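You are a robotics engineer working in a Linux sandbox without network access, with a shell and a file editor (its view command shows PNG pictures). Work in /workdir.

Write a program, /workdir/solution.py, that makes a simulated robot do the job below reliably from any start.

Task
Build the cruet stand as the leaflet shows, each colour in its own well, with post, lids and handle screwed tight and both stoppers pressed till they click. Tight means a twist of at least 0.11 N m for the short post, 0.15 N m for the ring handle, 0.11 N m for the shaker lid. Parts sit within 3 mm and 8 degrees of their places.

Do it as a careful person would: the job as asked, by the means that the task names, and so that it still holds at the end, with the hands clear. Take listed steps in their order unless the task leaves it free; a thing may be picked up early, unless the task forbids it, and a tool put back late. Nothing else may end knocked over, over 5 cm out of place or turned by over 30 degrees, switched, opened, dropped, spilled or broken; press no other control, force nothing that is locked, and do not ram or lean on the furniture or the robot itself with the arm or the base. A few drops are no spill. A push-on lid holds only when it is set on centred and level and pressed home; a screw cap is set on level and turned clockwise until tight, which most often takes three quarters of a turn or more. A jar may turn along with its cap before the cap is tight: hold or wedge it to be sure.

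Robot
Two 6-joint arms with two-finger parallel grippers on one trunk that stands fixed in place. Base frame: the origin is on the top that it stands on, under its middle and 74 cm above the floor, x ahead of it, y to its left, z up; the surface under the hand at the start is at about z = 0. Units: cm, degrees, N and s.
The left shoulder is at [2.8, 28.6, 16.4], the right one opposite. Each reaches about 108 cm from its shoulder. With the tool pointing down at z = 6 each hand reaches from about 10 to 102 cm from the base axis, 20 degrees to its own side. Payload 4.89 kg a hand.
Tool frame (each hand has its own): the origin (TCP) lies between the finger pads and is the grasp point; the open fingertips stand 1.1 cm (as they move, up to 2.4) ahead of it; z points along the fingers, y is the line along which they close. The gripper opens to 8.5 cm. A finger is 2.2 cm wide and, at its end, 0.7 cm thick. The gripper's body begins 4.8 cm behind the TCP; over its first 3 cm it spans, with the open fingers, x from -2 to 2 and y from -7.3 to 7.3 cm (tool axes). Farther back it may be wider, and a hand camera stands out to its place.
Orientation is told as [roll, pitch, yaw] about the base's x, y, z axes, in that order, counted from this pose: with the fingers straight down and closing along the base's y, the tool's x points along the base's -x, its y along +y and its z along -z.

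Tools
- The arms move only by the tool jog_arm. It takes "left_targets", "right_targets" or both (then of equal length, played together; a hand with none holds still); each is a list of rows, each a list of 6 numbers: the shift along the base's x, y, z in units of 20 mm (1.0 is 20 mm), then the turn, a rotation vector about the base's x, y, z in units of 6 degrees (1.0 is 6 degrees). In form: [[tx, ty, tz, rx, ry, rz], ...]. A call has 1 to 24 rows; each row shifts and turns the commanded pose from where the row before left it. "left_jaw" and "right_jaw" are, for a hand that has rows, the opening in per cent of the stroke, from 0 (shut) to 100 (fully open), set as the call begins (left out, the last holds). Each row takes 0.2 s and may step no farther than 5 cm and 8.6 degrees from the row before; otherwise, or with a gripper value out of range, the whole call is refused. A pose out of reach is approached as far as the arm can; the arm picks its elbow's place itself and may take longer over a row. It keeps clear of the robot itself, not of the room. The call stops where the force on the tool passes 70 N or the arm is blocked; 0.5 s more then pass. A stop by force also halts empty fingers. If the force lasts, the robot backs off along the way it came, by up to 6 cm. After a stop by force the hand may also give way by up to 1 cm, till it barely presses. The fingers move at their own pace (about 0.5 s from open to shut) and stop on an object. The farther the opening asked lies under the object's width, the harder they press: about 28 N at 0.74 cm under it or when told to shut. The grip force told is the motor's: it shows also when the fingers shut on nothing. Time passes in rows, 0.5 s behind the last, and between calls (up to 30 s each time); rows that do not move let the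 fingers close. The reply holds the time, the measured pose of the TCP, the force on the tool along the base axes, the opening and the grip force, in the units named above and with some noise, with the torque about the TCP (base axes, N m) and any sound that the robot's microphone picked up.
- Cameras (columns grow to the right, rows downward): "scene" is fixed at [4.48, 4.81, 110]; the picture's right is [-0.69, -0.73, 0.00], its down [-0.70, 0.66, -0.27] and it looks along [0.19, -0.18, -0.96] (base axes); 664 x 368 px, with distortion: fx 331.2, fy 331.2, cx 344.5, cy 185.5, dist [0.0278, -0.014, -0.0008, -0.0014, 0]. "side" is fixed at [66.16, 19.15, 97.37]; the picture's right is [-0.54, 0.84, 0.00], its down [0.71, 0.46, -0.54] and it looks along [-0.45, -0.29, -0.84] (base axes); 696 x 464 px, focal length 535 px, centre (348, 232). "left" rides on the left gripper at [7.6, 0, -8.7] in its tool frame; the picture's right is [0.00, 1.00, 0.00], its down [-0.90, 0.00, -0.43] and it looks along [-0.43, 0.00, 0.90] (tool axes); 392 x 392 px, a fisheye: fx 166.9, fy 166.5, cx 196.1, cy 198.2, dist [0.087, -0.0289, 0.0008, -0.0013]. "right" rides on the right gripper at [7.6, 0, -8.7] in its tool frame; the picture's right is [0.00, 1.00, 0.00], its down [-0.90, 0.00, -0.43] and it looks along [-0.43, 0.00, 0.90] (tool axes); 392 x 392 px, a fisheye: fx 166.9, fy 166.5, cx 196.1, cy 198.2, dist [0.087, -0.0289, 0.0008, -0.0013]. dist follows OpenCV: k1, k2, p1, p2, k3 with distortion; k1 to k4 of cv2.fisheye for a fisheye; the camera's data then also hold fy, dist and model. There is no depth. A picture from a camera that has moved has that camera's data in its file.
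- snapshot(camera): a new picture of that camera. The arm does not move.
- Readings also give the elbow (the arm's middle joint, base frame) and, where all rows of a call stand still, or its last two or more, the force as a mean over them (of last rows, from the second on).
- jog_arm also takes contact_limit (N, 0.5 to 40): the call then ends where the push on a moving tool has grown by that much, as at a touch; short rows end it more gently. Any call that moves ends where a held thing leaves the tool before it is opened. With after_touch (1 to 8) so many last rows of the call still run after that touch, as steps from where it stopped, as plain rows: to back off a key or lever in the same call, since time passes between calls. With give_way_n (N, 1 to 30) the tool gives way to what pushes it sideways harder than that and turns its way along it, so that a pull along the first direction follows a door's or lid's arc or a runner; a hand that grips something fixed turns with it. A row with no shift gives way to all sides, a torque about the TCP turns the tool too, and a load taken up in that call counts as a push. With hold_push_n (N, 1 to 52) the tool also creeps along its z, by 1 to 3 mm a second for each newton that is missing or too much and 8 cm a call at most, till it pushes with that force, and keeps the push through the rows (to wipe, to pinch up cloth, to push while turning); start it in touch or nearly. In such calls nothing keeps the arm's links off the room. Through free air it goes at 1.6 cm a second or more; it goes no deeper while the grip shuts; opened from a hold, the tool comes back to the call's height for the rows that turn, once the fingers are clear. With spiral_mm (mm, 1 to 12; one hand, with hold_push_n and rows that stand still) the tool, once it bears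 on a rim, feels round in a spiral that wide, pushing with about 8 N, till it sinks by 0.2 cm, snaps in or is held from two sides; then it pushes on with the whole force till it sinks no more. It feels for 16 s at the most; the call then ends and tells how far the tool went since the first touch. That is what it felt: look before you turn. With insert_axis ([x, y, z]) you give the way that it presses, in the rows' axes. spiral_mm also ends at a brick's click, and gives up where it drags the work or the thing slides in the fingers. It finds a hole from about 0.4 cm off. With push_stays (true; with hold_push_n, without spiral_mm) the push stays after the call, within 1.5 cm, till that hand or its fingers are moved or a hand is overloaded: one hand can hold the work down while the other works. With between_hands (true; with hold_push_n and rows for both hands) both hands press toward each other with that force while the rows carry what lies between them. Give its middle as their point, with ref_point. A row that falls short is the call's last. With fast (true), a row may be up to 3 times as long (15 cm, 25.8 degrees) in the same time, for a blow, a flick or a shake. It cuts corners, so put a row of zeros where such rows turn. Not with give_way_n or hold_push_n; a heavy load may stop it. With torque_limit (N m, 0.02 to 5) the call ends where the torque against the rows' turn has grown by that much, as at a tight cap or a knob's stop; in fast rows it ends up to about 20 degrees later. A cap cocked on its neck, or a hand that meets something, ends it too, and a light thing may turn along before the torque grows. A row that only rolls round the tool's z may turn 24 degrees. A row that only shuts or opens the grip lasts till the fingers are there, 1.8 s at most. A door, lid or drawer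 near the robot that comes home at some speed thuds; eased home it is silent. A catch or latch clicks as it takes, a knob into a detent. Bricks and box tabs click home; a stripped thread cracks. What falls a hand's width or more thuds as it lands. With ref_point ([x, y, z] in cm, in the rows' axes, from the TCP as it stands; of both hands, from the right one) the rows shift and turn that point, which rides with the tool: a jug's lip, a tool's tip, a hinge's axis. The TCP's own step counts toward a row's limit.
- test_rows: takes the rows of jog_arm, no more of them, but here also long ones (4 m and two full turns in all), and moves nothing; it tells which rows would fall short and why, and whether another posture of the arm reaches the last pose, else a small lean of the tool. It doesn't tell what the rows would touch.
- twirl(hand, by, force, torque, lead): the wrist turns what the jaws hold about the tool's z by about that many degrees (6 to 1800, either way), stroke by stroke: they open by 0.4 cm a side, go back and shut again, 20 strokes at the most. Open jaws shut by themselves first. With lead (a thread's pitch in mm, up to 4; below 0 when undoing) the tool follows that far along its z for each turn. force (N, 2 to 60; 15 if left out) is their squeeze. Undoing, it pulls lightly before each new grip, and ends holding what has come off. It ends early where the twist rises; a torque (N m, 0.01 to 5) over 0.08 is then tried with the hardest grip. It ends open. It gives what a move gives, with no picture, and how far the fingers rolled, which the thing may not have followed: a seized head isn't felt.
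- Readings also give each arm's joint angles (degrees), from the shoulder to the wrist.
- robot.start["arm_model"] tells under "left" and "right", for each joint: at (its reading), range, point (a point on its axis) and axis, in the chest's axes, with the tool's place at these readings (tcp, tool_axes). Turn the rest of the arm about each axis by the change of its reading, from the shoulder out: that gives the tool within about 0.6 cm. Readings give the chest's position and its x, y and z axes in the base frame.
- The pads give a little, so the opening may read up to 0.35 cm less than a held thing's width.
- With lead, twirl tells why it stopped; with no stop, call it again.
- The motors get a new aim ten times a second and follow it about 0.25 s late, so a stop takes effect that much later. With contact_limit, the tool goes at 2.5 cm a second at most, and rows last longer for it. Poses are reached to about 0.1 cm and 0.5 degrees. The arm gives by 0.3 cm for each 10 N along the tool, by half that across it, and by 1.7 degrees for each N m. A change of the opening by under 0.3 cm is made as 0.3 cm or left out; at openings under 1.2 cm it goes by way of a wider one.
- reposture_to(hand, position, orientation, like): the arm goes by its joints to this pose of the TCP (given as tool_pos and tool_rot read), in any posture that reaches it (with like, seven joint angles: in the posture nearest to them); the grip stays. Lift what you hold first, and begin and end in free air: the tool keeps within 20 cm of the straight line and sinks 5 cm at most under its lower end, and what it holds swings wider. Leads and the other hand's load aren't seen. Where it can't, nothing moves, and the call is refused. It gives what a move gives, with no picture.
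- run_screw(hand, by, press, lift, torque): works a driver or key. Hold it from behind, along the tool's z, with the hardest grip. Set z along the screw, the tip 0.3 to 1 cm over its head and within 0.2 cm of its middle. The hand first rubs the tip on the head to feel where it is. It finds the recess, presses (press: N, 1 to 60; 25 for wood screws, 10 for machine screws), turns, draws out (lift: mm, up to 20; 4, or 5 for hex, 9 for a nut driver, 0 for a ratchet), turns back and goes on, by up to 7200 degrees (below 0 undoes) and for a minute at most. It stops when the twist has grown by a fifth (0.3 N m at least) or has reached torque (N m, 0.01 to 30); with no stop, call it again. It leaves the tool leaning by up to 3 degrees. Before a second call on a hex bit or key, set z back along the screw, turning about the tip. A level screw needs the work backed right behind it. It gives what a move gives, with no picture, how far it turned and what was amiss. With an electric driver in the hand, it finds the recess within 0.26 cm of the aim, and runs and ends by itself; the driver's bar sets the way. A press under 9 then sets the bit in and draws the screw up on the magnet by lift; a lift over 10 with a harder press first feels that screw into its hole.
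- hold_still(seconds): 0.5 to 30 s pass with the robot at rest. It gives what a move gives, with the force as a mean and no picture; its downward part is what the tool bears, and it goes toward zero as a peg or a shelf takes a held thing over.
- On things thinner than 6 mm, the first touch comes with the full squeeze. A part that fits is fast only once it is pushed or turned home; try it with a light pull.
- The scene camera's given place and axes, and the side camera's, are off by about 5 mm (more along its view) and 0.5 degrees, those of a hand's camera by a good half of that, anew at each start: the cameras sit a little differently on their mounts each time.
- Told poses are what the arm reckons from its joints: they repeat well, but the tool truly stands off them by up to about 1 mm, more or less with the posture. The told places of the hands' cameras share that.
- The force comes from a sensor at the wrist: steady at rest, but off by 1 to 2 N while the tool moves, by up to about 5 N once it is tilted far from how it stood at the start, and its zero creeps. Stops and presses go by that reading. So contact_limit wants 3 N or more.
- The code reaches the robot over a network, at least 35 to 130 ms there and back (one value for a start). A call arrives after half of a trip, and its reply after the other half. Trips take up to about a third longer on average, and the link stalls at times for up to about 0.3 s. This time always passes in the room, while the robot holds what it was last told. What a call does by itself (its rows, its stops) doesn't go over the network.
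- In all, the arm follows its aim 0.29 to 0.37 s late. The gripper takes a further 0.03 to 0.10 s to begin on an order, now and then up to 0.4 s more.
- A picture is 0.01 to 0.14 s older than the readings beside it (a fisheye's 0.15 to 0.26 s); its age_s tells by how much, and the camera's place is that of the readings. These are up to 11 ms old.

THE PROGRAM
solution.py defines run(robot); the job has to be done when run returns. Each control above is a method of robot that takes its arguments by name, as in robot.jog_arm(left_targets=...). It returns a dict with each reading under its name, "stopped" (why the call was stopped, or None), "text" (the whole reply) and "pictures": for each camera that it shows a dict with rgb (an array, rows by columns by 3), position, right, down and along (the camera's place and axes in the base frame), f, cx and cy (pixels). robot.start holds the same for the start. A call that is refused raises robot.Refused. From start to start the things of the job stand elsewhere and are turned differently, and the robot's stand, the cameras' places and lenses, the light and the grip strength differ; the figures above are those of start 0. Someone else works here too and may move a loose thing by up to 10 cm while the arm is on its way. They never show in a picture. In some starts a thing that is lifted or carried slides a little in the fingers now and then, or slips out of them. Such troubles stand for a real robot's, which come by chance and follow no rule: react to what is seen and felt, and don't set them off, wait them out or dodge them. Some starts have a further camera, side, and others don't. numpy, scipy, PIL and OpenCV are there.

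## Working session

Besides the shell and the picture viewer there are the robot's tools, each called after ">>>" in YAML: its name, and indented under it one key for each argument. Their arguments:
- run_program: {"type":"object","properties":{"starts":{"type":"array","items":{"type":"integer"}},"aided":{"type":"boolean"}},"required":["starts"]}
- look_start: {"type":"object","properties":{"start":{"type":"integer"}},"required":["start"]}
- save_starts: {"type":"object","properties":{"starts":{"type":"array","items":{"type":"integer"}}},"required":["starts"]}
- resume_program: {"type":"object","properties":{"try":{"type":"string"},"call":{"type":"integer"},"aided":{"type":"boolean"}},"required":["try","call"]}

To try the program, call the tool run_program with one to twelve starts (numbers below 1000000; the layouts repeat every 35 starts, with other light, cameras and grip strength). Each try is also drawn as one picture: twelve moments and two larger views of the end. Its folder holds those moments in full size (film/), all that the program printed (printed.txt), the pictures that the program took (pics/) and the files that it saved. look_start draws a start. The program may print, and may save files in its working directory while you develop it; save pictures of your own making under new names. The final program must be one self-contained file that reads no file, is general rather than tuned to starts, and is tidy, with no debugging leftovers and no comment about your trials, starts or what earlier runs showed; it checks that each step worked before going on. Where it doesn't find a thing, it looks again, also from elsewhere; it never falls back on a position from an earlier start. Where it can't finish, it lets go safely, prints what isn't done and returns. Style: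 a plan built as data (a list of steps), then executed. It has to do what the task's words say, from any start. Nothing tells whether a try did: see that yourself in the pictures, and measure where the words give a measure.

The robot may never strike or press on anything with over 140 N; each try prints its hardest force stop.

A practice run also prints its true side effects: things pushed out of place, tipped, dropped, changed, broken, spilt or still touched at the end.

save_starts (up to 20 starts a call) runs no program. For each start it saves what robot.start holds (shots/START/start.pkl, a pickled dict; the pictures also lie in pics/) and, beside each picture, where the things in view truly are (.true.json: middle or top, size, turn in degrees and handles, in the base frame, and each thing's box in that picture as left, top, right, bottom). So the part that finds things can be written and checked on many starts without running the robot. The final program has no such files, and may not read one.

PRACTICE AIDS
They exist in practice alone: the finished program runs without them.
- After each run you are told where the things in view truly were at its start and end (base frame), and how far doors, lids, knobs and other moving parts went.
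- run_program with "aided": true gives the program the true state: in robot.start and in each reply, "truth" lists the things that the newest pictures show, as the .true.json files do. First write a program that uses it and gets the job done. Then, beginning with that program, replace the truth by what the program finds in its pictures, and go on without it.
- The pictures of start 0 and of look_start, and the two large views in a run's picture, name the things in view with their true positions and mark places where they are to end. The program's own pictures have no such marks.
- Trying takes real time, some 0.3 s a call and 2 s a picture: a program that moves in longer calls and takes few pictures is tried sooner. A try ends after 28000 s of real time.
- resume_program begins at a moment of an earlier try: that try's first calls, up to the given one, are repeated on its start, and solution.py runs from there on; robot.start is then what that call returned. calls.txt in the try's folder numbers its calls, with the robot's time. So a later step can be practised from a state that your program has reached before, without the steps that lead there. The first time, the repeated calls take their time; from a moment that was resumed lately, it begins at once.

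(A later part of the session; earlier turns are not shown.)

```bash
cd /workdir && cat src/00_head.py src/10_geometry.py src/20_robot.py src/30_parts.py
```

```text
"""Builds the cruet stand: finds the parts with the hand cameras, then works through PLAN."""

import itertools
from contextlib import suppress
from copy import copy
from dataclasses import dataclass, replace

import cv2
import numpy as np
from scipy import ndimage, optimize
from scipy.spatial.transform import Rotation
# ----------------------------------------------------------------------------- geometry

UP = np.array([0.0, 0.0, 1.0])
DOWN = np.diag([-1.0, 1.0, -1.0])
YAWS = np.arange(0.0, 360, 15)


def heading(deg):
    """Level unit vector(s) at an angle from the base's x."""
    a = np.radians(deg)
    return np.stack([np.cos(a), np.sin(a), np.zeros_like(a)], -1)


def bearing(v):
    return float(np.degrees(np.arctan2(v[1], v[0])))


def wrap(deg, period=360.0):
    return (deg + period / 2) % period - period / 2


def turn(axis, deg):
    return Rotation.from_rotvec(np.asarray(axis, float) * deg, degrees=True).as_matrix()


def tool_axes(yaw, tilt=0.0):
    """Tool axes with the wrist leaning by `tilt` toward `yaw`; the camera is on the far side."""
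    return turn(UP, yaw) @ turn([0, 1, 0], tilt) @ DOWN


def at_height(p, z):
    return np.array([p[0], p[1], z], float)


def ramp(x, low, high):
    return np.clip((x - low) / (high - low), 0, 1)


def unit(v):
    return v / np.linalg.norm(v, axis=-1, keepdims=True)


def lengths(points):
    """How far each of the points lies along the line through them."""
    return np.r_[0, np.cumsum(np.linalg.norm(np.diff(points, axis=0), axis=1))]


def interpolated(marks, along, rows):
    return np.stack([np.interp(marks, along, column) for column in rows.T], 1)


class Pose:
    """A place and three axes (the columns of R)."""

    def __init__(self, p, R=None):
        self.p = np.array(p, float)
        self.R = np.eye(3) if R is None else np.array(R, float)

    def __matmul__(self, other):
        return Pose(self.p + self.R @ other.p, self.R @ other.R)

    def __call__(self, points):
        return np.asarray(points, float) @ self.R.T + self.p

    def inverse(self):
        return Pose(-self.R.T @ self.p, self.R.T)

    def shifted(self, d):
        return Pose(self.p + d, self.R)

    def turned(self, axis, deg, about=None):
        T, c = turn(axis, deg), self.p if about is None else about
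        return Pose(c + T @ (self.p - c), T @ self.R)

    def step_to(self, other):
        """Shift (cm) and rotation vector (degrees) that lead to the other pose."""
        return other.p - self.p, Rotation.from_matrix(other.R @ self.R.T).as_rotvec(degrees=True)

    def distance(self, other):
        """A measure in cm in which six degrees count as one."""
        return np.linalg.norm(self.p - other.p) + 6.75 * np.linalg.norm(self.R - other.R)

    def line_to(self, other, cm, deg):
        d, w = self.step_to(other)
        n = max(1, int(np.ceil(max(np.linalg.norm(d) / cm, np.linalg.norm(w) / deg))))
        return [Pose(self.p + d * k / n, turn(w, k / n) @ self.R) for k in range(1, n + 1)]

    @property
    def yaw(self):
        return bearing(self.R[:, 0])


class Solid:
    """A box (three half sizes) or a cylinder along z (radius, half length)."""

    def __init__(self, pose, half, colour='grey'):
        self.pose, self.half, self.colour = pose, np.array(half, float), colour

    def moved(self, pose):
        return Solid(pose @ self.pose, self.half, self.colour)

    @property
    def area(self):
        """Of its largest outline."""
        return 4 * np.prod(np.sort(self.half)[-2:])

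    def skin(self, margin):
        """Points on the edges of the solid, grown by a margin."""
        half = self.half + margin
        if len(half) == 2:
            points = heading(np.arange(0.0, 360, 22.5))[:, None] * half[0] + np.linspace(-UP, UP, 2 + int(half[1] / 4)) * half[1]
        else:
            points = np.array(list(itertools.product((-1, -0.5, 0, 0.5, 1), repeat=3))) * half
        return self.pose(points.reshape(-1, 3))

    def distance(self, points):
        q = np.abs((points - self.pose.p) @ self.pose.R)
        if len(self.half) == 2:
            q = np.stack([np.hypot(q[..., 0], q[..., 1]), q[..., 2]], -1)
        q = q - self.half
        return np.linalg.norm(np.maximum(q, 0), axis=-1) + np.minimum(q.max(-1), 0)


def rod(a, b, radius, colour='grey'):
    a, b = np.array(a, float), np.array(b, float)
    z = unit(b - a)
    x = unit(np.cross([0.6, 0.8, 0.01], z))
    return Solid(Pose((a + b) / 2, np.stack([x, np.cross(z, x), z], 1)), [radius, np.linalg.norm(b - a) / 2], colour)


def box(x, y, z, colour='grey'):
    spans = np.array([x, y, z], float)
    return Solid(Pose(spans.mean(1)), np.ptp(spans, axis=1) / 2, colour)


def beads(a, b, radius, n):
    """n balls (x, y, z, radius) from a to b; a and b may be arrays of points."""
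    t = np.linspace(0, 1, n)[:, None]
    p = np.asarray(a, float)[..., None, :] * (1 - t) + np.asarray(b, float)[..., None, :] * t
    return np.concatenate([p, np.full(p.shape[:-1] + (1,), radius)], -1)


def carried(balls, p, R):
    """Balls given in a frame, as they stand for each of many poses of that frame."""
    centres = np.einsum('nij,kj->nki', R, balls[:, :3]) + p[:, None]
    return np.concatenate([centres, np.broadcast_to(balls[:, 3:], centres.shape[:2] + (1,))], -1)


def clearance(balls, solids):
    """The least gap between the balls (poses x balls x 4) and the solids, for each pose."""
    gap = np.full(len(balls), 10.0)
    centres, radii = balls[..., :3], balls[..., 3]
    low, high = centres.min((0, 1)), centres.max((0, 1))
    for solid in solids:
        if np.linalg.norm(solid.pose.p - np.clip(solid.pose.p, low, high)) < np.linalg.norm(solid.half) + radii.max() + 5:
            gap = np.minimum(gap, (solid.distance(centres) - radii).min(1))
    return gap
# ----------------------------------------------------------------------------- the robot's shape

STROKE = 8.53
CAMERA = np.array([7.6, 0.0, -8.7])
TRUNK = [rod([0, 0, 0], [0, 0, 10], 5.4), box([-11, 7.5], [-3.2, 3.2], [8, 13]), rod([0, 0, 11], [-20, 0, 100], 2.8)]


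def fingertip(opening):
    """How far the fingertips stand ahead of the TCP."""
    return float(np.interp(opening, [0, 1.72, 3.44, 5.12, 6.84, STROKE], [2.39, 2.43, 2.34, 2.05, 1.67, 1.07]))


def finger_balls(opening):
    tip, pad, balls = fingertip(opening), opening / 2, []
    for s in (-1, 1):
        for x in (-0.78, 0, 0.78):
            balls.append(beads([x, s * (pad + 0.37), tip - 0.35], [x, s * (pad + 0.45), tip - 1.6], 0.38, 3))
        for x in (-0.6, 0.6):
            balls.append(beads([x, s * (pad + 0.6), tip - 2.3], [x, s * (pad + 0.8), tip - 3.4], 0.6, 2))
        balls.append(beads([0, s * (pad + 0.7), tip - 1.1], [0, s * (pad + 1.0), tip - 3.2], 0.6, 3))
    return np.concatenate(balls)


def palm_balls(opening):
    """The fingers' links, the gripper's body and the camera."""
    tip, pad, balls = fingertip(opening), opening / 2, []
    knuckle = np.interp(opening, [0, STROKE / 2, STROKE], [-6.3, -7.3, -8.7])
    for s in (-1, 1):
        joint = [0, s * (pad + 2.5), tip - 5.1]
        balls.append(beads([0, s * (pad + 1.5), tip - 4.5], joint, 1.1, 2))
        balls.append(beads(joint, [0, s * 5.9, knuckle], 1.15, 4)[1:])
        for x in (-1.2, 1.2):
            balls.append(beads([x, s * (pad + 0.8), tip - 4.3], [x, s * 1.3, -7.0], 0.85, 4))
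    balls.append(beads([0, 0, -8.8], [0, 0, -14.0], 4.2, 3))
    balls.append(beads([4.0, 0, -13.0], [6.5, 0, -11.5], 1.6, 2))
    balls.append(beads([8.0, -0.8, -9.9], [8.0, 0.8, -9.9], 2.4, 2))
    return np.concatenate(balls)


FINGERS = beads([0, -2.5, 0.5], [0, 2.5, 0.5], 1.8, 3)     # roughly, whatever their opening


class Kinematics:
    """One arm with the elbow up. The left arm is worked out as the mirror image of a right one."""

    def __init__(self, model, chest):
        point, axis = np.array(model['point']), np.array(model['axis'])
        self.mirror = np.array([1.0, -np.sign(point[0, 1]), 1.0])
        self.base = point[0] + chest

        def across(i, j):
            return np.linalg.norm(np.cross(point[j] - point[i], axis[1]))

        self.upper, self.fore = across(1, 3), across(3, 4)
        self.side = abs((point[5] - point[0]) @ axis[1])
        self.link = abs((point[6] - point[5]) @ axis[5])
        self.length = abs((np.array(model['tcp']) - point[5]) @ axis[6])
        self.low, self.high = np.delete(np.array(model['range']), 2, axis=0).T

    @staticmethod
    def _plane(psi):
        zero = np.zeros_like(psi)
        return np.stack([np.cos(psi), np.sin(psi), zero], -1), np.stack([-np.sin(psi), np.cos(psi), zero], -1)

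    def joints(self, p, R):
        """Joint angles (degrees) for many poses; NaN where a pose is out of reach."""
        x, z = R[:, :, 0] * self.mirror, R[:, :, 2] * self.mirror
        wrist = (p - self.base) * self.mirror - self.length * z
        with np.errstate(invalid='ignore'):
            psi = np.arctan2(wrist[:, 1], wrist[:, 0]) - np.arcsin(self.side / np.hypot(wrist[:, 0], wrist[:, 1]))
            out, lateral = self._plane(psi)
            slope = np.arctan2((z * out).sum(1), z[:, 2]) % (2 * np.pi) - np.pi / 2
            r = (wrist * out).sum(1) - self.link * np.sin(slope)
            h = wrist[:, 2] - self.link * np.cos(slope)
            elbow = np.arccos((r * r + h * h - self.upper ** 2 - self.fore ** 2) / (2 * self.upper * self.fore))
        lift = np.arctan2(r, h) - np.arctan2(self.fore * np.sin(elbow), self.upper + self.fore * np.cos(elbow))
        back = -(np.sin(slope)[:, None] * out + np.cos(slope)[:, None] * UP)
        roll = np.arctan2((np.cross(back, x) * z).sum(1), (back * x).sum(1))
        swing = np.arccos(np.clip((z * lateral).sum(1), -1, 1))
        return np.degrees(np.stack([psi, lift, elbow, lift + elbow + np.pi / 2 - slope, swing, roll], 1))

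    def chain(self, q):
        """Tool places, tool axes and the links' balls for many sets of joint angles."""
        psi, lift, elbow, bend, swing, roll = np.radians(q).T
        out, lateral = self._plane(psi)

        def along(angle):
            return np.sin(angle)[:, None] * out + np.cos(angle)[:, None] * UP

        slope = lift + elbow + np.pi / 2 - bend
        d = along(slope)
        z = np.cos(swing)[:, None] * lateral + np.sin(swing)[:, None] * along(slope + np.pi / 2)
        x = -np.cos(roll)[:, None] * d - np.sin(roll)[:, None] * np.cross(z, d)
        e = self.upper * along(lift)
        w1 = e + self.fore * along(lift + elbow)
        w2 = w1 + self.side * lateral
        w3 = w2 + self.link * d
        balls = np.concatenate([
            beads(5 * lateral, 15.5 * lateral, 6.1, 4),
            beads(13.8 * lateral + 0.15 * e, 13.8 * lateral + 0.85 * e, 5.4, 7),
            beads(e + 15 * lateral, e, 6.4, 4),
            beads(e + 0.15 * (w1 - e), w1, 4.6, 8),
            beads(w1 - 2 * lateral, w2, 4.4, 5),
            beads(w2 - 2.5 * d, w3, 4.4, 4),
            beads(w3 - 2.5 * z, w3 + 8 * z, 4.4, 4)], 1)
        balls[..., :3] = balls[..., :3] * self.mirror + self.base
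        x, z = x * self.mirror, z * self.mirror
        return w3 * self.mirror + self.base + self.length * z, np.stack([x, np.cross(z, x), z], 2), balls

    def slack(self, q):
        """Degrees left to the nearest end of a joint's range, or to the wrist's dead point."""
        room = np.minimum(q - self.low, self.high - q).min(1)
        return np.nan_to_num(np.minimum(room, np.minimum(q[:, 4], 180 - q[:, 4]) - 15), nan=-99.0)
# ----------------------------------------------------------------------------- the parts

def drum(radius, low, high, colour='grey'):
    return Solid(Pose([0, 0, (low + high) / 2]), [radius, (high - low) / 2], colour)


def slab(length, width, low, high, colour='grey'):
    return box([-length / 2, length / 2], [-width / 2, width / 2], [low, high], colour)


@dataclass
class Grip:
    pose: Pose              # of the tool, in the part's frame
    width: float
    play: float = 1.3       # how much wider the fingers come down
    cost: float = 0.0
    erects: bool = True     # the part can be stood upright in this grip
    spin: float = 0.0       # about a round part's axis, which brings the hand to the side that is up when it lies

    @property
    def opening(self):
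        return self.width + self.play

    @property
    def hold(self):
        return self.pose.inverse() @ Pose([0, 0, 0], turn(UP, self.spin))


@dataclass(eq=False)
class Kind:
    """A part's shape in its own frame: z up as it is fitted, the origin under its middle."""
    solids: list
    width: float = 0.0      # between the pads, gripped from above
    tips: float = 0.0       # where the fingertips are then
    top: float = 0.0        # the upper end of what the pads may take in a slanted grip
    rolls: bool = False     # it is round and may lie on its side
    stands: bool = True     # it can safely be stood upright on the table
    shifts: tuple = (-1, 1, 1.65)    # how far along the lying part the fingers may move to find room
    mouth: int = 0          # the open end (1 upper, -1 lower) of a part whose outline is the same either way up
    more_grips: tuple = ()
    holes: tuple = ()
    look: tuple = ()        # what is compared with the pictures, if not the solids

    @property
    def height(self):
        return float(max(s.skin(0)[:, 2].max() for s in self.solids))

    @property
    def axis_height(self):
        """Of the part lying on its side."""
        return max(self.width / 2, 0.5)

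    @property
    def on_head(self):
        return Pose(UP * self.height, DOWN)

    def resting_ways(self, fallen):
        """The ways of resting on a level top that pictures can tell apart."""
        ways = [Pose([0, 0, 0])] * (self.stands or fallen) + [self.on_head] * (fallen and self is STOPPER)
        return ways + [on_side(UP * self.axis_height, 0)] * (self.rolls and (fallen or self.height > self.width))

    def top_grip(self, yaw):
        return Pose(UP * (self.tips + fingertip(self.width)), tool_axes(yaw))

    def slanted_grip(self, yaw, slant, depth, flip):
        """The tool leans toward `yaw` by `slant`; a corner of the pads passes the axis by `depth`."""
        R = tool_axes(yaw + 180, -slant) if flip else tool_axes(yaw, slant)
        sin, cos = np.sin(np.radians(slant)), np.cos(np.radians(slant))
        z = max(self.top - depth * max(cos, 0) / sin, 0.3 + 2.2 * sin)
        tip = UP * (z - 1.1 * sin) - heading(yaw) * (depth - 1.1 * abs(cos))
        return Pose(tip - R[:, 2] * fingertip(self.width), R)

    def end_grip(self, lean, side):
        """Of the lying part, by its two ends."""
        R = turn(UP, lean) @ np.array([[side, 0, 0], [0, 0, -1], [0, side, 0]])
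        sin, cos, above = abs(np.sin(np.radians(lean))), np.cos(np.radians(lean)), min(self.axis_height - 0.25, 1.0)
        inset = min(above / (sin + cos), 1.1) if lean else 1.1
        tip = UP * self.height / 2 + R[:, 2] * (above - inset * sin) / cos - R[:, 0] * np.sign(R[1, 0]) * (inset - 1.1)
        return Pose(tip - R[:, 2] * fingertip(self.height), R)

    def grips(self, way):
        """Every way to take the part, upright (1), lying (0) or on its head (-1), just to move it."""
        found, flips, depth = [], (False, True), min(self.axis_height - 0.25, 1.3)
        if way > 0 and self is HANDLE:
            found += [Grip(self.top_grip(yaw), self.width, play=1.9) for yaw in (0, 180)]
        elif way > 0:
            found += [Grip(self.top_grip(yaw), self.width) for yaw in YAWS]
            for yaw, (slant, depth), flip in itertools.product(YAWS, ((25, 1.3), (45, 1.3), (60, 1.3), (50, 0.6)), flips):
                found.append(Grip(self.slanted_grip(yaw, slant, depth, flip), self.width, cost=0.008 * slant + 1.3 - depth))
        elif way < 0:
            for yaw, slant, flip in itertools.product(YAWS, (40, 55), flips):
                pose = self.on_head @ self.slanted_grip(90 - yaw, slant, depth, flip)
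                found.append(Grip(pose, self.width, erects=False, spin=yaw))
        else:
            for shift, slant, flip in itertools.product([0, *self.shifts], (30, 45, 60, 70, 90, 115, 135), flips):
                erects = self.stands and slant <= 70 and not shift
                cost = 0.008 * abs(slant - (50 if erects else 90)) + 0.4 * min(abs(shift), 1.65)
                pose = self.slanted_grip(90, slant, depth, flip).shifted(UP * shift)
                found.append(Grip(pose, self.width, cost=cost, erects=erects))
            for shift, lean, side in itertools.product((0, -0.5, 0.5, -0.95, 0.95), (0, 25, -25, 45, -45), (1, -1)):
                if self.height < STROKE - 1.2 and shift * lean <= 0:
                    cost = 0.4 + 0.008 * abs(lean) + 0.8 * abs(shift)
                    found.append(Grip(self.end_grip(lean, side).shifted([shift, 0, 0]), self.height, cost=cost, erects=False))
            found += self.more_grips
        return found + [replace(grip, play=0.7, cost=grip.cost + 0.7) for grip in found]


def ring_pinch(angle):
    """Of the lying handle, with one finger inside the ring and one outside."""
    ring = Pose(UP * RING_HEIGHT, turn([0, 1, 0], angle))
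    tool = Pose([0, fingertip(1.15) - 0.3, RING_RADIUS - 0.23], [[1, 0, 0], [0, 0, -1], [0, 1, 0]])
    return [Grip(ring @ tool.turned([0, 1, 0], flip), 1.15, cost=1.0, erects=False) for flip in (0, 180)]


def ring(height, thickness):
    points = [[RING_RADIUS * np.sin(a), 0, height + RING_RADIUS * np.cos(a)] for a in np.linspace(0, 2 * np.pi, 11)]
    return [rod(a, b, thickness) for a, b in zip(points, points[1:])]


def shaker(colour):
    return Kind([drum(1.7, 0, 6.0, colour), drum(1.3, 6.0, 7.0, colour)], 3.4, 4.5, 5.4, True)


def cruet(colour):
    return Kind([drum(2.5, 0, 7.6, colour), drum(1.9, 7.6, 9.0, colour), drum(1.25, 9.0, 11.8, colour)],
                5.0, 5.6, 6.8, True)


# Where the leaflet puts each vessel, in the frame of the foot: x, y and the radius of the plate's hole.
WELLS = {'cup': (0.0, 4.1, 1.48), 'pepper': (3.18, -3.58, 1.78), 'salt': (-3.18, -3.58, 1.78),
         'vinegar': (5.28, 2.2, 2.58), 'oil': (-5.28, 2.2, 2.58)}
FOOT_TOP, WELL_FLOOR, PLATE_SEAT, PLATE_TOP, STUD_TOP = 2.0, 1.2, 4.6, 4.9, 7.4
LENGTH, WIDTH, CORNER = 17.6, 12.4, 1.0
RING_HEIGHT, RING_RADIUS = 12.0, 1.9

LEAFLET = Kind([Solid(Pose([7.7, 0, 12.9], turn([0, 1, 0], 30)), [0.6, 22.0, 15.6]),
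                box([4, 21], [-22, 22], [0, 6]), box([12, 21], [-22, 22], [0, 20])],
               look=(box([0, 5], [-21, 21], [0, 0.1], 'white'), box([-2.5, 0], [-24, 24], [0, 0.1], 'mat'),
                     box([0, 3], [21.5, 24], [0, 0.1], 'mat'), box([0, 3], [-24, -21.5], [0, 0.1], 'mat')))
FOOT = Kind([slab(LENGTH, WIDTH, 0, FOOT_TOP, 'wood'), drum(0.3, FOOT_TOP, 3.2)])
BLOCK = Kind([slab(16.0, 5.6, 0, 2.4, 'wood')], tips=0.8)
PLATE = Kind([slab(LENGTH, WIDTH, 0, 0.3), drum(1.0, 0.3, 1.8)], 2.0, 0.55, 1.8, holes=tuple(WELLS.values()))
POST = Kind([drum(0.9, 0, 2.6), drum(0.3, 2.6, 5.4)], 1.75, 0.6, 2.55, True)
CUP = Kind([drum(1.4, 0, 6.2, 'blue')], 2.8, 4.4, 5.2, True, mouth=1)
LID = Kind([drum(1.64, 0, 1.7)], 3.28, 0.3, 1.3, True, shifts=(), mouth=-1)
STOPPER = Kind([drum(0.68, 0, 1.3, 'wood'), drum(1.25, 1.3, 3.3, 'white')], 2.5, 1.55, 3.2, True)
HANDLE = Kind([drum(0.65, 0, 2.2), drum(0.38, 2.2, RING_HEIGHT - RING_RADIUS), *ring(RING_HEIGHT, 0.34)],
              0.68, 10.1, 7.0, True, False, (-2.2, 2.4),
              more_grips=tuple(grip for angle in range(-90, 91, 45) for grip in ring_pinch(angle)))
ERECT_HANDLE = ring(12.3, 0.24)     # all that shows of it when it stands: upright steel mirrors the mat

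# Large things come first: they are looked for in this order.
KINDS = {'leaflet': LEAFLET, 'foot': FOOT, 'block': BLOCK, 'plate': PLATE, 'vinegar': cruet('red'),
         'oil': cruet('yellow'), 'cup': CUP, 'pepper': shaker('black'), 'salt': shaker('white'), 'handle': HANDLE,
         'lid 1': LID, 'lid 2': LID, 'stopper 1': STOPPER, 'stopper 2': STOPPER, 'post': POST}


def on_side(place, yaw):
    """The pose of a part that lies with its top toward `yaw`, its own y pointing up."""
    z = heading(yaw)
    return Pose(place, np.stack([np.cross(UP, z), UP, z], 1))


class Thing:
    def __init__(self, name):
        self.name, self.kind = name, KINDS[name]
        self.pose = None        # in the base frame; None while it is unknown or in a hand
        self.last = None        # where it was when it went missing
        self.fitted = False     # it is part of the stand

    @property
    def way(self):
        """1 upright, 0 lying, -1 on its head."""
        return round(self.pose.R[2, 2])

    @property
    def perched(self):
        """It rests on another thing."""
        return min(self.pose.p[2], self.pose(UP * self.kind.height)[2]) > 0.6 + self.kind.axis_height * (self.way == 0)

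    @property
    def middle(self):
        return self.pose(UP * self.kind.height / 2)

    @property
    def top(self):
        return max(s.skin(0)[:, 2].max() for s in self.solids())

    def solids(self):
        return [] if self.pose is None else [s.moved(self.pose) for s in self.kind.solids]

    def balls(self, pose=Pose([0, 0, 0])):
        """Balls that cover the part in a pose."""
        balls = []
        for s in self.kind.solids:
            if len(s.half) == 2:
                r, h = s.half
                reach = max(h - r / 2, 0)
                balls.append(beads(s.pose(-UP * reach), s.pose(UP * reach), r * 1.1, 1 + int(2 * reach / max(r, 1))))
            else:
                for y in (-1, 0, 1):
                    balls.append(beads(s.pose(s.half * [-1, y, 0]), s.pose(s.half * [1, y, 0]), 1.0, 7))
        balls = np.concatenate(balls)
        return np.c_[pose(balls[:, :3]), balls[:, 3]]
```

```bash
cd /workdir && cat src/40_vision.py src/45_edges.py
```

```text
# ----------------------------------------------------------------------------- reading the pictures

def blur(image, sigma):
    return cv2.GaussianBlur(image, (0, 0), sigma).reshape(image.shape)


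def against_mat(rgb):
    """Log red/green, log blue/green and log brightness of each pixel, less those of the green mat round it."""
    light = np.log(rgb.astype(np.float32) + 10)
    tint = np.dstack([blur(light[..., c] - light[..., 1], 0.6) for c in (0, 2)] + [light[..., 1]])
    green = (tint[..., 0] < -0.03) & (tint[..., 0] + tint[..., 1] < -0.14) & (tint[..., 1] > -0.5) & (tint[..., 2] > 4)
    mat = whole = np.median(tint[green], 0) if green.sum() > 500 else np.float32([-0.13, -0.22, 5.1])
    for tolerance in (0.12, 0.07):
        off = tint - mat
        bare = ((np.hypot(off[..., 0], off[..., 1]) < tolerance) & (np.abs(off[..., 2]) < 0.55)).astype(np.float32)[..., None]
        mat = (blur(tint * bare, 9) + 0.02 * whole) / (blur(bare, 9) + 0.02)
    return tint - mat


def colour_maps(tint):
    """For each colour of the parts: 1 where a pixel has it, 0 on the mat, about a half on anything else."""
    red, blue, light = np.moveaxis(tint, 2, 0)
    hue, strength = np.degrees(np.arctan2(blue, red)), np.hypot(red, blue)
    foreign = np.clip(ramp(strength, 0.02, 0.14) + ramp(light, 0.15, 0.5) + ramp(-light, 0.3, 0.8), 0, 1)
    coloured, dark = ramp(strength, 0.04, 0.08), ramp(-light, 0.15, 0.5)
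    grey = np.maximum(ramp(hue, 0, 25) * ramp(-hue, -88, -70) * ramp(-strength, -0.45, -0.33), 1 - coloured)
    warm = ramp(-hue, -25, -5) * ramp(hue, -58, -45) * coloured
    deep = warm * ramp(red - 0.4 * light, 0.38, 0.55)
    shares = {'grey': grey, 'white': grey * (1 - dark), 'wood': warm * (1 - 0.5 * deep), 'red': deep,
              'yellow': ramp(-hue, 42, 55) * coloured, 'blue': ramp(hue, 62, 76) * coloured}
    maps = {name: foreign * (0.5 + 0.5 * share) for name, share in shares.items()}
    thin_and_dark = ramp(np.minimum(-light, blur(light, 2.0) - light), 0.08, 0.25)      # steel that mirrors the mat
    maps['grey'] = np.maximum(maps['grey'], thin_and_dark * ramp(-strength, -0.3, -0.2))
    return {**maps, 'black': np.maximum(0.5 * foreign, dark * ramp(-strength, -0.35, -0.25)), 'mat': 1 - foreign}


class View:
    """One picture of a hand's fisheye camera."""

    def __init__(self, picture, mount, balls, solids):
        """`mount` corrects the camera's told place; the balls and solids (the robot) block the sight."""
        self.told = Pose(picture['position'], np.stack([picture[k] for k in ('right', 'down', 'along')], 1))
        self.camera = self.told @ mount
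        self.focus, self.centre = np.array([picture['f'], picture['fy']]), np.array([picture['cx'], picture['cy']])
        self.lens = np.r_[picture['dist'][::-1], 1]
        self.tint = against_mat(picture['rgb'])
        self.maps = colour_maps(self.tint)
        self.shape = self.tint.shape[:2]
        self.shadows = {}

        offset = (np.indices(self.shape)[::-1].transpose(1, 2, 0) - self.centre) / self.focus
        radius, angles = np.linalg.norm(offset, axis=2) + 1e-9, np.linspace(0, 1.3, 200)
        angle = np.interp(radius, angles * np.polyval(self.lens, angles ** 2), angles)
        self.rays = np.dstack([offset * (np.sin(angle) / radius)[..., None], np.cos(angle)]) @ self.camera.R.T
        robot = self.behind_balls(balls) | self.behind(solids, 0.8)
        robot |= ndimage.binary_dilation(ndimage.binary_dilation(robot, iterations=6, mask=self.tint[..., 2] < -0.6))
        self.free = ndimage.binary_opening((radius * self.focus[0] < self.shape[0] / 2 - 8) & ~robot, iterations=3)

    def pixels(self, points, camera=None):
        camera = camera or self.camera
        local = (points - camera.p) @ camera.R
        across = np.hypot(local[..., 0], local[..., 1]) + 1e-9
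        angle = np.minimum(np.arctan2(across, local[..., 2]), 1.5)
        return local[..., :2] * (angle * np.polyval(self.lens, angle ** 2) / across)[..., None] * self.focus + self.centre

    def sample(self, image, points):
        """The image at a two-dimensional array of points in the room."""
        return cv2.remap(image.astype(np.float32), self.pixels(points).astype(np.float32), None, cv2.INTER_LINEAR)

    def worth(self, points):
        """The weight of this view at these points: high from near by and from straight above."""
        offset = self.camera.p - points
        return (40 * offset[..., 2] / (offset ** 2).sum(-1)) ** 2

    def behind_balls(self, balls):
        offset = balls[:, :3] - self.camera.p
        reach = (offset ** 2).sum(1) - balls[:, 3] ** 2
        offset = offset[reach > 0] / np.sqrt(reach[reach > 0])[:, None]
        hit = (self.rays[::2, ::2].astype(np.float32) @ offset.T.astype(np.float32)).max(2) > 1
        return cv2.dilate(cv2.resize(hit.astype(np.uint8), self.shape[::-1], interpolation=cv2.INTER_NEAREST), np.ones((5, 5))) > 0

    def behind(self, solids, margin):
        mask = np.zeros(self.shape, np.uint8)
        for solid in solids:
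            points = solid.skin(margin)
            points = points[unit(points - self.camera.p) @ self.camera.R[:, 2] > 0.1]
            if len(points) > 2:
                cv2.fillConvexPoly(mask, cv2.convexHull(np.round(self.pixels(points) * 8).astype(np.int32)), 1, shift=3)
        return mask > 0

    def clear_of(self, things):
        """The pixels that show neither the robot nor any of these things."""
        clear = self.free.copy()
        for thing in things:
            if thing.pose is not None:
                if thing.pose not in self.shadows:
                    self.shadows[thing.pose] = self.behind(thing.solids(), 0.01 * np.linalg.norm(thing.pose.p - self.camera.p))
                clear &= ~self.shadows[thing.pose]
        return clear

    def over(self, deck):
        """This view with the bare top of a thing taken for mat. Only strong colours count in its holes."""
        board, *studs = deck.solids()
        top, view = self.behind([board], 0), copy(self)
        holes = self.behind([Solid(board.pose @ Pose([x, y, 0]), [r, board.half[2]]) for x, y, r in deck.kind.holes], 0.2)
        border = self.behind([board], 0.2) & ~ndimage.binary_erosion(top, iterations=2)
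        view.free = self.free & ~self.behind(studs, 0.3) & ~border
        bare = top & view.free & ~holes
        if bare.any():
            off = (self.tint - np.median(self.tint[bare], 0)) * [1, 1, 0.3]
            foreign = np.where(top, ramp(np.linalg.norm(off, axis=2), 0.04, 0.14), 1) * view.free
            view.maps = {colour: share * foreign for colour, share in self.maps.items()}
            for colour in ('grey', 'white'):    # polished steel mirrors the plate, but for its outline
                view.maps[colour] = cv2.morphologyEx(view.maps[colour] * ~holes, cv2.MORPH_CLOSE, np.ones((11, 11)))
        return view

    def keep_to(self, outline):
        """Gives up the pixels that look past the table's convex outline."""
        ground = self.camera.p[:2] + self.rays[..., :2] * (self.camera.p[2] / np.maximum(-self.rays[..., 2:], 0.01))
        self.free &= inside(outline, ground) > 0.7


def inside(outline, points):
    """How deep the points lie within a convex outline that runs counter-clockwise."""
    sides = unit(np.roll(outline, -1, 0) - outline)
    normals = np.stack([-sides[:, 1], sides[:, 0]], 1)
    return (points[..., :2] @ normals.T - (outline * normals).sum(1)).min(-1)


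def circle(x, y, radius, z, step=15.0):
    return heading(np.arange(0.0, 360, step)) * radius + [x, y, z]


def plane(centre, radius, step, z):
    """A square of points, with x along the columns and y along the rows."""
    ticks = np.arange(-int(radius / step), int(radius / step) + 1) * step
    x, y = np.meshgrid(centre[0] + ticks, centre[1] + ticks)
    return np.dstack([x, y, np.full_like(x, z)])


def fuse(views, masks, colour, points):
    """How well each point is seen at all (0 to 1), and that times the mean of a colour's map over the views."""
    total = np.zeros(points.shape[:2] + (2,), np.float32)
    for view, mask in zip(views, masks):
        total += view.sample(np.dstack([mask, view.maps[colour] * mask]), points) * view.worth(points)[..., None]
    return np.moveaxis(total / (total[..., :1] + 0.08), 2, 0)


def table_outline(views):
    points = plane([35, 0], 90, 1.0, 0)
    seen, mat = fuse(views, [v.free for v in views], 'mat', points)
    bare = ndimage.binary_opening((mat > 0.7 * seen) & (seen > 0.25), iterations=2)
    labels, _ = ndimage.label(ndimage.binary_dilation(bare, iterations=2))
    sizes = np.bincount(labels[bare], minlength=1)
    hull = cv2.convexHull(points[bare & (sizes[labels] > 0.1 * sizes.max())][:, :2].astype(np.float32), clockwise=False)
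    return cv2.approxPolyDP(hull, 0.5, True)[:, 0].astype(float)


class Figure:
    """A part resting in one way, to be matched against views by its silhouette."""

    def __init__(self, kind, rest):
        erect = abs(rest.R[2, 2]) > 0.7
        shown = ERECT_HANDLE if erect and kind is HANDLE else kind.look or kind.solids
        solids = sorted((s.moved(rest) for s in shown), key=lambda s: round(s.pose.p[2], 1))
        skin = np.concatenate([s.skin(0) for s in solids])
        on_its_base = erect and kind.stands
        self.middle = at_height(rest.p, solids[0].pose.p[2]) if on_its_base else (skin.min(0) + skin.max(0)) / 2
        self.rest = rest.shifted(-self.middle)
        self.patches = [(s.colour, s.skin(0) - self.middle) for s in solids]
        self.patches += [('mat', self.rest(circle(x, y, r, 0.2))) for x, y, r in kind.holes]
        self.colours = sorted({s.colour for s in solids})
        self.radius = np.linalg.norm((skin - self.middle)[:, :2], axis=1).max()
        self.round = kind.width > 0 and on_its_base and not kind.holes

    def silhouettes(self, eye, yaws, step):
        """Yaws x rows x columns x colours: the part as an eye sees it on the level of its middle."""
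        turns, outlines = Rotation.from_euler('z', np.c_[yaws], degrees=True).as_matrix(), []
        for _, points in self.patches:
            points = points @ turns.transpose(0, 2, 1)
            outlines.append((eye + (points - eye) * eye[2] / np.maximum(eye[2] - points[..., 2:], eye[2] / 3))[..., :2] / step)
        softness = 0.003 * np.linalg.norm(eye) / step + 0.4
        pad = int(max(np.abs(o).max() for o in outlines) + 2 * softness + 1)
        side = 2 * pad + 1
        drawn, labels = np.zeros((len(yaws), 4 * side, 4 * side), np.uint8), {c: k + 1 for k, c in enumerate(self.colours)}
        for (colour, _), outline in zip(self.patches, outlines):
            for image, corners in zip(drawn, np.round(((outline + pad) * 4 + 1.5) * 16).astype(np.int32)):
                cv2.fillConvexPoly(image, cv2.convexHull(corners), labels.get(colour, 0), shift=4)
        strips = [cv2.resize(np.float32(np.concatenate(drawn) == k), None, fx=0.25, fy=0.25, interpolation=cv2.INTER_AREA)
                  for k in labels.values()]
        return blur(np.dstack(strips), softness).reshape(len(yaws), side, side, -1)

    def gains(self, view, mask, centre, reach, step, yaws):
        """Over rows, columns and yaws: the gain in this view, the most it could be, and that if nothing were hidden."""
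        drawn = self.silhouettes(view.camera.p - centre, yaws, step)
        side, square = drawn.shape[1], drawn.sum(3) ** 2
        layers = np.dstack([mask] + [view.maps[colour] * mask for colour in self.colours])
        layers = view.sample(layers, plane(centre, (int(reach / step) + side / 2) * step, step, centre[2]))
        windows = np.lib.stride_tricks.sliding_window_view(layers, (side, side), (0, 1))
        most = np.tensordot(windows[:, :, 0], square, ((2, 3), (1, 2)))
        found = np.tensordot(windows[:, :, 1:], drawn, ((2, 3, 4), (3, 1, 2)))
        return np.array([2 * found - most, most, 0 * most + square.sum((1, 2))]) * step ** 2


class Match:
    """A guess at a part's pose that is narrowed down, level by level.

    gain: the area of the right colour that the part explains, less the mat that it would cover;
    quality: the gain as a share of the most it could be; seen: the share of the part that was in sight.
    """

    def __init__(self, figure, centre, reach, yaw=0.0, swing=180.0):
        self.figure, self.centre, self.reach, self.yaw, self.swing = figure, at_height(centre, figure.middle[2]), reach, yaw, swing
        self.step = max(figure.radius / 16, 0.3)
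        self.gain = self.quality = self.seen = 0.0

    @property
    def pose(self):
        return Pose(self.centre, turn(UP, self.yaw)) @ self.figure.rest

    def narrow(self, views, masks):
        figure, step = self.figure, self.step
        near = plane(self.centre, figure.radius, figure.radius / 3, self.centre[2])
        worth = np.array([v.worth(self.centre) * v.sample(v.free, near).mean() for v in views]) + 1e-6
        best = np.argsort(-worth)[:6]
        pitch = min(np.degrees(1.5 * step / figure.radius), 15)
        yaws = [0.0] if figure.round else self.yaw + np.arange(-int(self.swing / pitch), int(self.swing / pitch) + 1) * pitch
        gain, most, whole = sum(figure.gains(views[i], masks[i], self.centre, self.reach, step, yaws) * worth[i] for i in best)
        row, column, k = top = np.unravel_index(gain.argmax(), gain.shape)
        self.centre = self.centre + np.array([column - len(gain) // 2, row - len(gain) // 2, 0]) * step
        self.yaw, self.reach, self.swing, self.step = yaws[k], 2.1 * step, 1.6 * pitch, step / 2
        self.gain = gain[top] / (worth[best].sum() + 0.05)
        self.quality, self.seen = gain[top] / max(most[top], 1e-3), most[top] / whole[top]


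def best_match(views, masks, matches):
    for _ in range(3):
        for match in matches:
            match.narrow(views, masks)
        matches.sort(key=lambda m: -m.gain)
        matches = [m for m in matches if m.gain >= matches[0].gain - 0.3 * abs(matches[0].gain)]
    return matches[0] if matches else None


def guesses(views, masks, kind, ways, centre, reach):
    """Matches that start from the strongest blobs of the part's colour."""
    if kind is HANDLE and len(ways) > 1:
        return [match for way in ways for match in guesses(views, masks, kind, [way], centre, reach)]
    main, figures = max(kind.look or kind.solids, key=lambda s: s.area), [Figure(kind, rest) for rest in ways]
    size = min(np.sqrt(main.area) / 2, 5.0)
    points = plane(centre, reach, 0.5, figures[0].middle[2] if kind is HANDLE else ways[0].p[2] + min(main.pose.p[2], 2.0))
    colour = blur(fuse(views, masks, main.colour, points)[1], 1.4 * size)
    peaks = (colour == ndimage.maximum_filter(colour, int(4 * size) + 3)) & (colour > max(0.1, 0.25 * colour.max()))
    places = points[peaks][np.argsort(-colour[peaks])][:3 if size > 2 else 8]
    swing, share = (35, 1.0) if kind is LEAFLET else (180, 1.0 if kind is HANDLE else 0.4)
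    return [Match(figure, place, share * figure.radius + 1, 0, swing) for place in places for figure in figures]
# ----------------------------------------------------------------------------- measuring the foot and the plate

def nudged(pose, change):
    """The pose after a small shift (cm) and turn (degrees) in its own frame."""
    return pose @ Pose(change[:3], Rotation.from_rotvec(change[3:6], degrees=True).as_matrix())


@dataclass
class Fit:
    pose: Pose
    mount: Pose
    in_sight: float     # edge points that nothing hides, in each view
    close: float        # those of them that the picture shows where the model has them
    play: float         # how far the pose is left open (cm)

    @property
    def agrees(self):
        return self.close > max(12, 0.55 * self.in_sight)


class Rim:
    """The upper edges of the foot or the plate. They stand out in a channel of the tint, or, in glare, in its red."""

    def __init__(self, kind, channel):
        self.channel, self.height = channel, 2 * kind.solids[0].half[2]
        inner = np.array([LENGTH / 2 - CORNER, WIDTH / 2 - CORNER, 0])
        points, normals = [], []
        for angle in range(0, 360, 90):
            out, along = heading(angle), heading(angle + 90)
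            for t in np.linspace(-1, 1, 24):
                points.append(inner * (out + along * t) + out * CORNER)
                normals.append(out)
        for x, y, r in kind.holes:
            ring = circle(0, 0, 1, 0, 360 / round(9 * r))
            points += list(ring * r + [x, y, 0])
            normals += list(-ring)
        self.points, self.normals = np.array(points) + UP * self.height, np.array(normals)

    def sightings(self, view, mask, camera, pose, reach):
        """Edge points of the model, their normals, and the rays (camera frame) on which the picture shows them;
        and how many points it could have shown."""
        facing = ((pose.inverse()(camera.p) - self.points) * self.normals).sum(1) > 0
        points, step = self.points - np.outer(facing, UP) * self.height, 0.04
        offsets = np.arange(-reach - 0.2, reach + 0.21, step)
        lines = view.camera(camera.inverse()(pose(points[:, None] + self.normals[:, None] * offsets[:, None])))
        drops = -ndimage.gaussian_filter1d(view.sample(view.tint, lines), 3, axis=1, order=1) / step
        drop = np.where(drops[..., self.channel].max(1, keepdims=True) > 0.15, drops[..., self.channel], drops[..., 0])
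        k, rows = drop[:, 4:-4].argmax(1) + 4, np.arange(len(points))
        before, peak, after = drop[rows, k - 1], drop[rows, k], drop[rows, k + 1]
        clear = view.sample(mask, lines).min(1) > 0.99
        good = clear & (peak > 0.12) & (peak >= np.maximum(before, after))
        shift = offsets[k] + step * (after - before) / (4 * peak - 2 * before - 2 * after + 1e-9)
        rays = camera.inverse()(pose(points + self.normals * shift[:, None]))
        return points[good], self.normals[good], rays[good], clear.sum()

    def fit(self, views, masks, pose, slack=(1, 1, 0, 0, 0, 6), mount=None, reach=0.9):
        """Fits the pose, within its slack, and if a mount is given that too."""
        spread = np.r_[slack, 0.1, np.array([0.3, 0.3, 0.3, 0.3, 0.3, 0.3]) * (mount is not None)]

        def placed(x):
            x = x * spread
            cameras = [view.camera if mount is None else view.told @ nudged(mount, x[7:]) for view in views]
            return nudged(pose, x), cameras, x[6]

        def misfit(x):
            at, cameras, fringe = placed(x)
            gaps = []
            for camera, (points, normals, rays, _) in zip(cameras, seen):
                eye = at.inverse() @ camera
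                rays = rays @ eye.R.T
                hits = eye.p + rays * ((points[:, 2] - eye.p[2]) / rays[:, 2])[:, None]
                gaps.append((((hits - points) * normals).sum(1) - fringe) / (0.003 * np.linalg.norm(eye.p) + 0.03))
            return np.concatenate(gaps + [x])

        x = np.zeros(13)
        for span in (reach, 0.45, 0.25):
            at, cameras, _ = placed(x)
            seen = [self.sightings(view, mask, camera, at, span) for view, mask, camera in zip(views, masks, cameras)]
            best = optimize.least_squares(misfit, x, loss='cauchy', f_scale=span * 3, max_nfev=30)
            x = best.x
        close = (np.abs(best.fun[:-13]) < 1).sum() / len(views)
        play = spread[0] * np.sqrt(np.linalg.eigvalsh(np.linalg.inv(best.jac.T @ best.jac + 0.01 * np.eye(13))[:2, :2])[-1])
        return Fit(placed(x)[0], mount and nudged(mount, (x * spread)[7:]), np.mean([s[3] for s in seen]), close, play)


FOOT_RIM, PLATE_RIM = Rim(FOOT, 0), Rim(PLATE, 1)


def well_contrast(views, masks, pose):
    """How much darker the wells' rims are than the wood round them, if the foot lies like this."""
    found = []
    for view, mask in zip(views, masks):
        for x, y, r in WELLS.values():
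            rings = pose(np.array([circle(x, y, r + d, FOOT_TOP) for d in (0.35, 0.05, -0.05, -0.15, -0.25)]))
            light = view.sample(view.tint[..., 2], rings)
            found += list(np.minimum(light[0] - light[1:].min(0), 0.3)[view.sample(mask, rings).min(0) > 0.99])
    return np.mean(found or [0])
```

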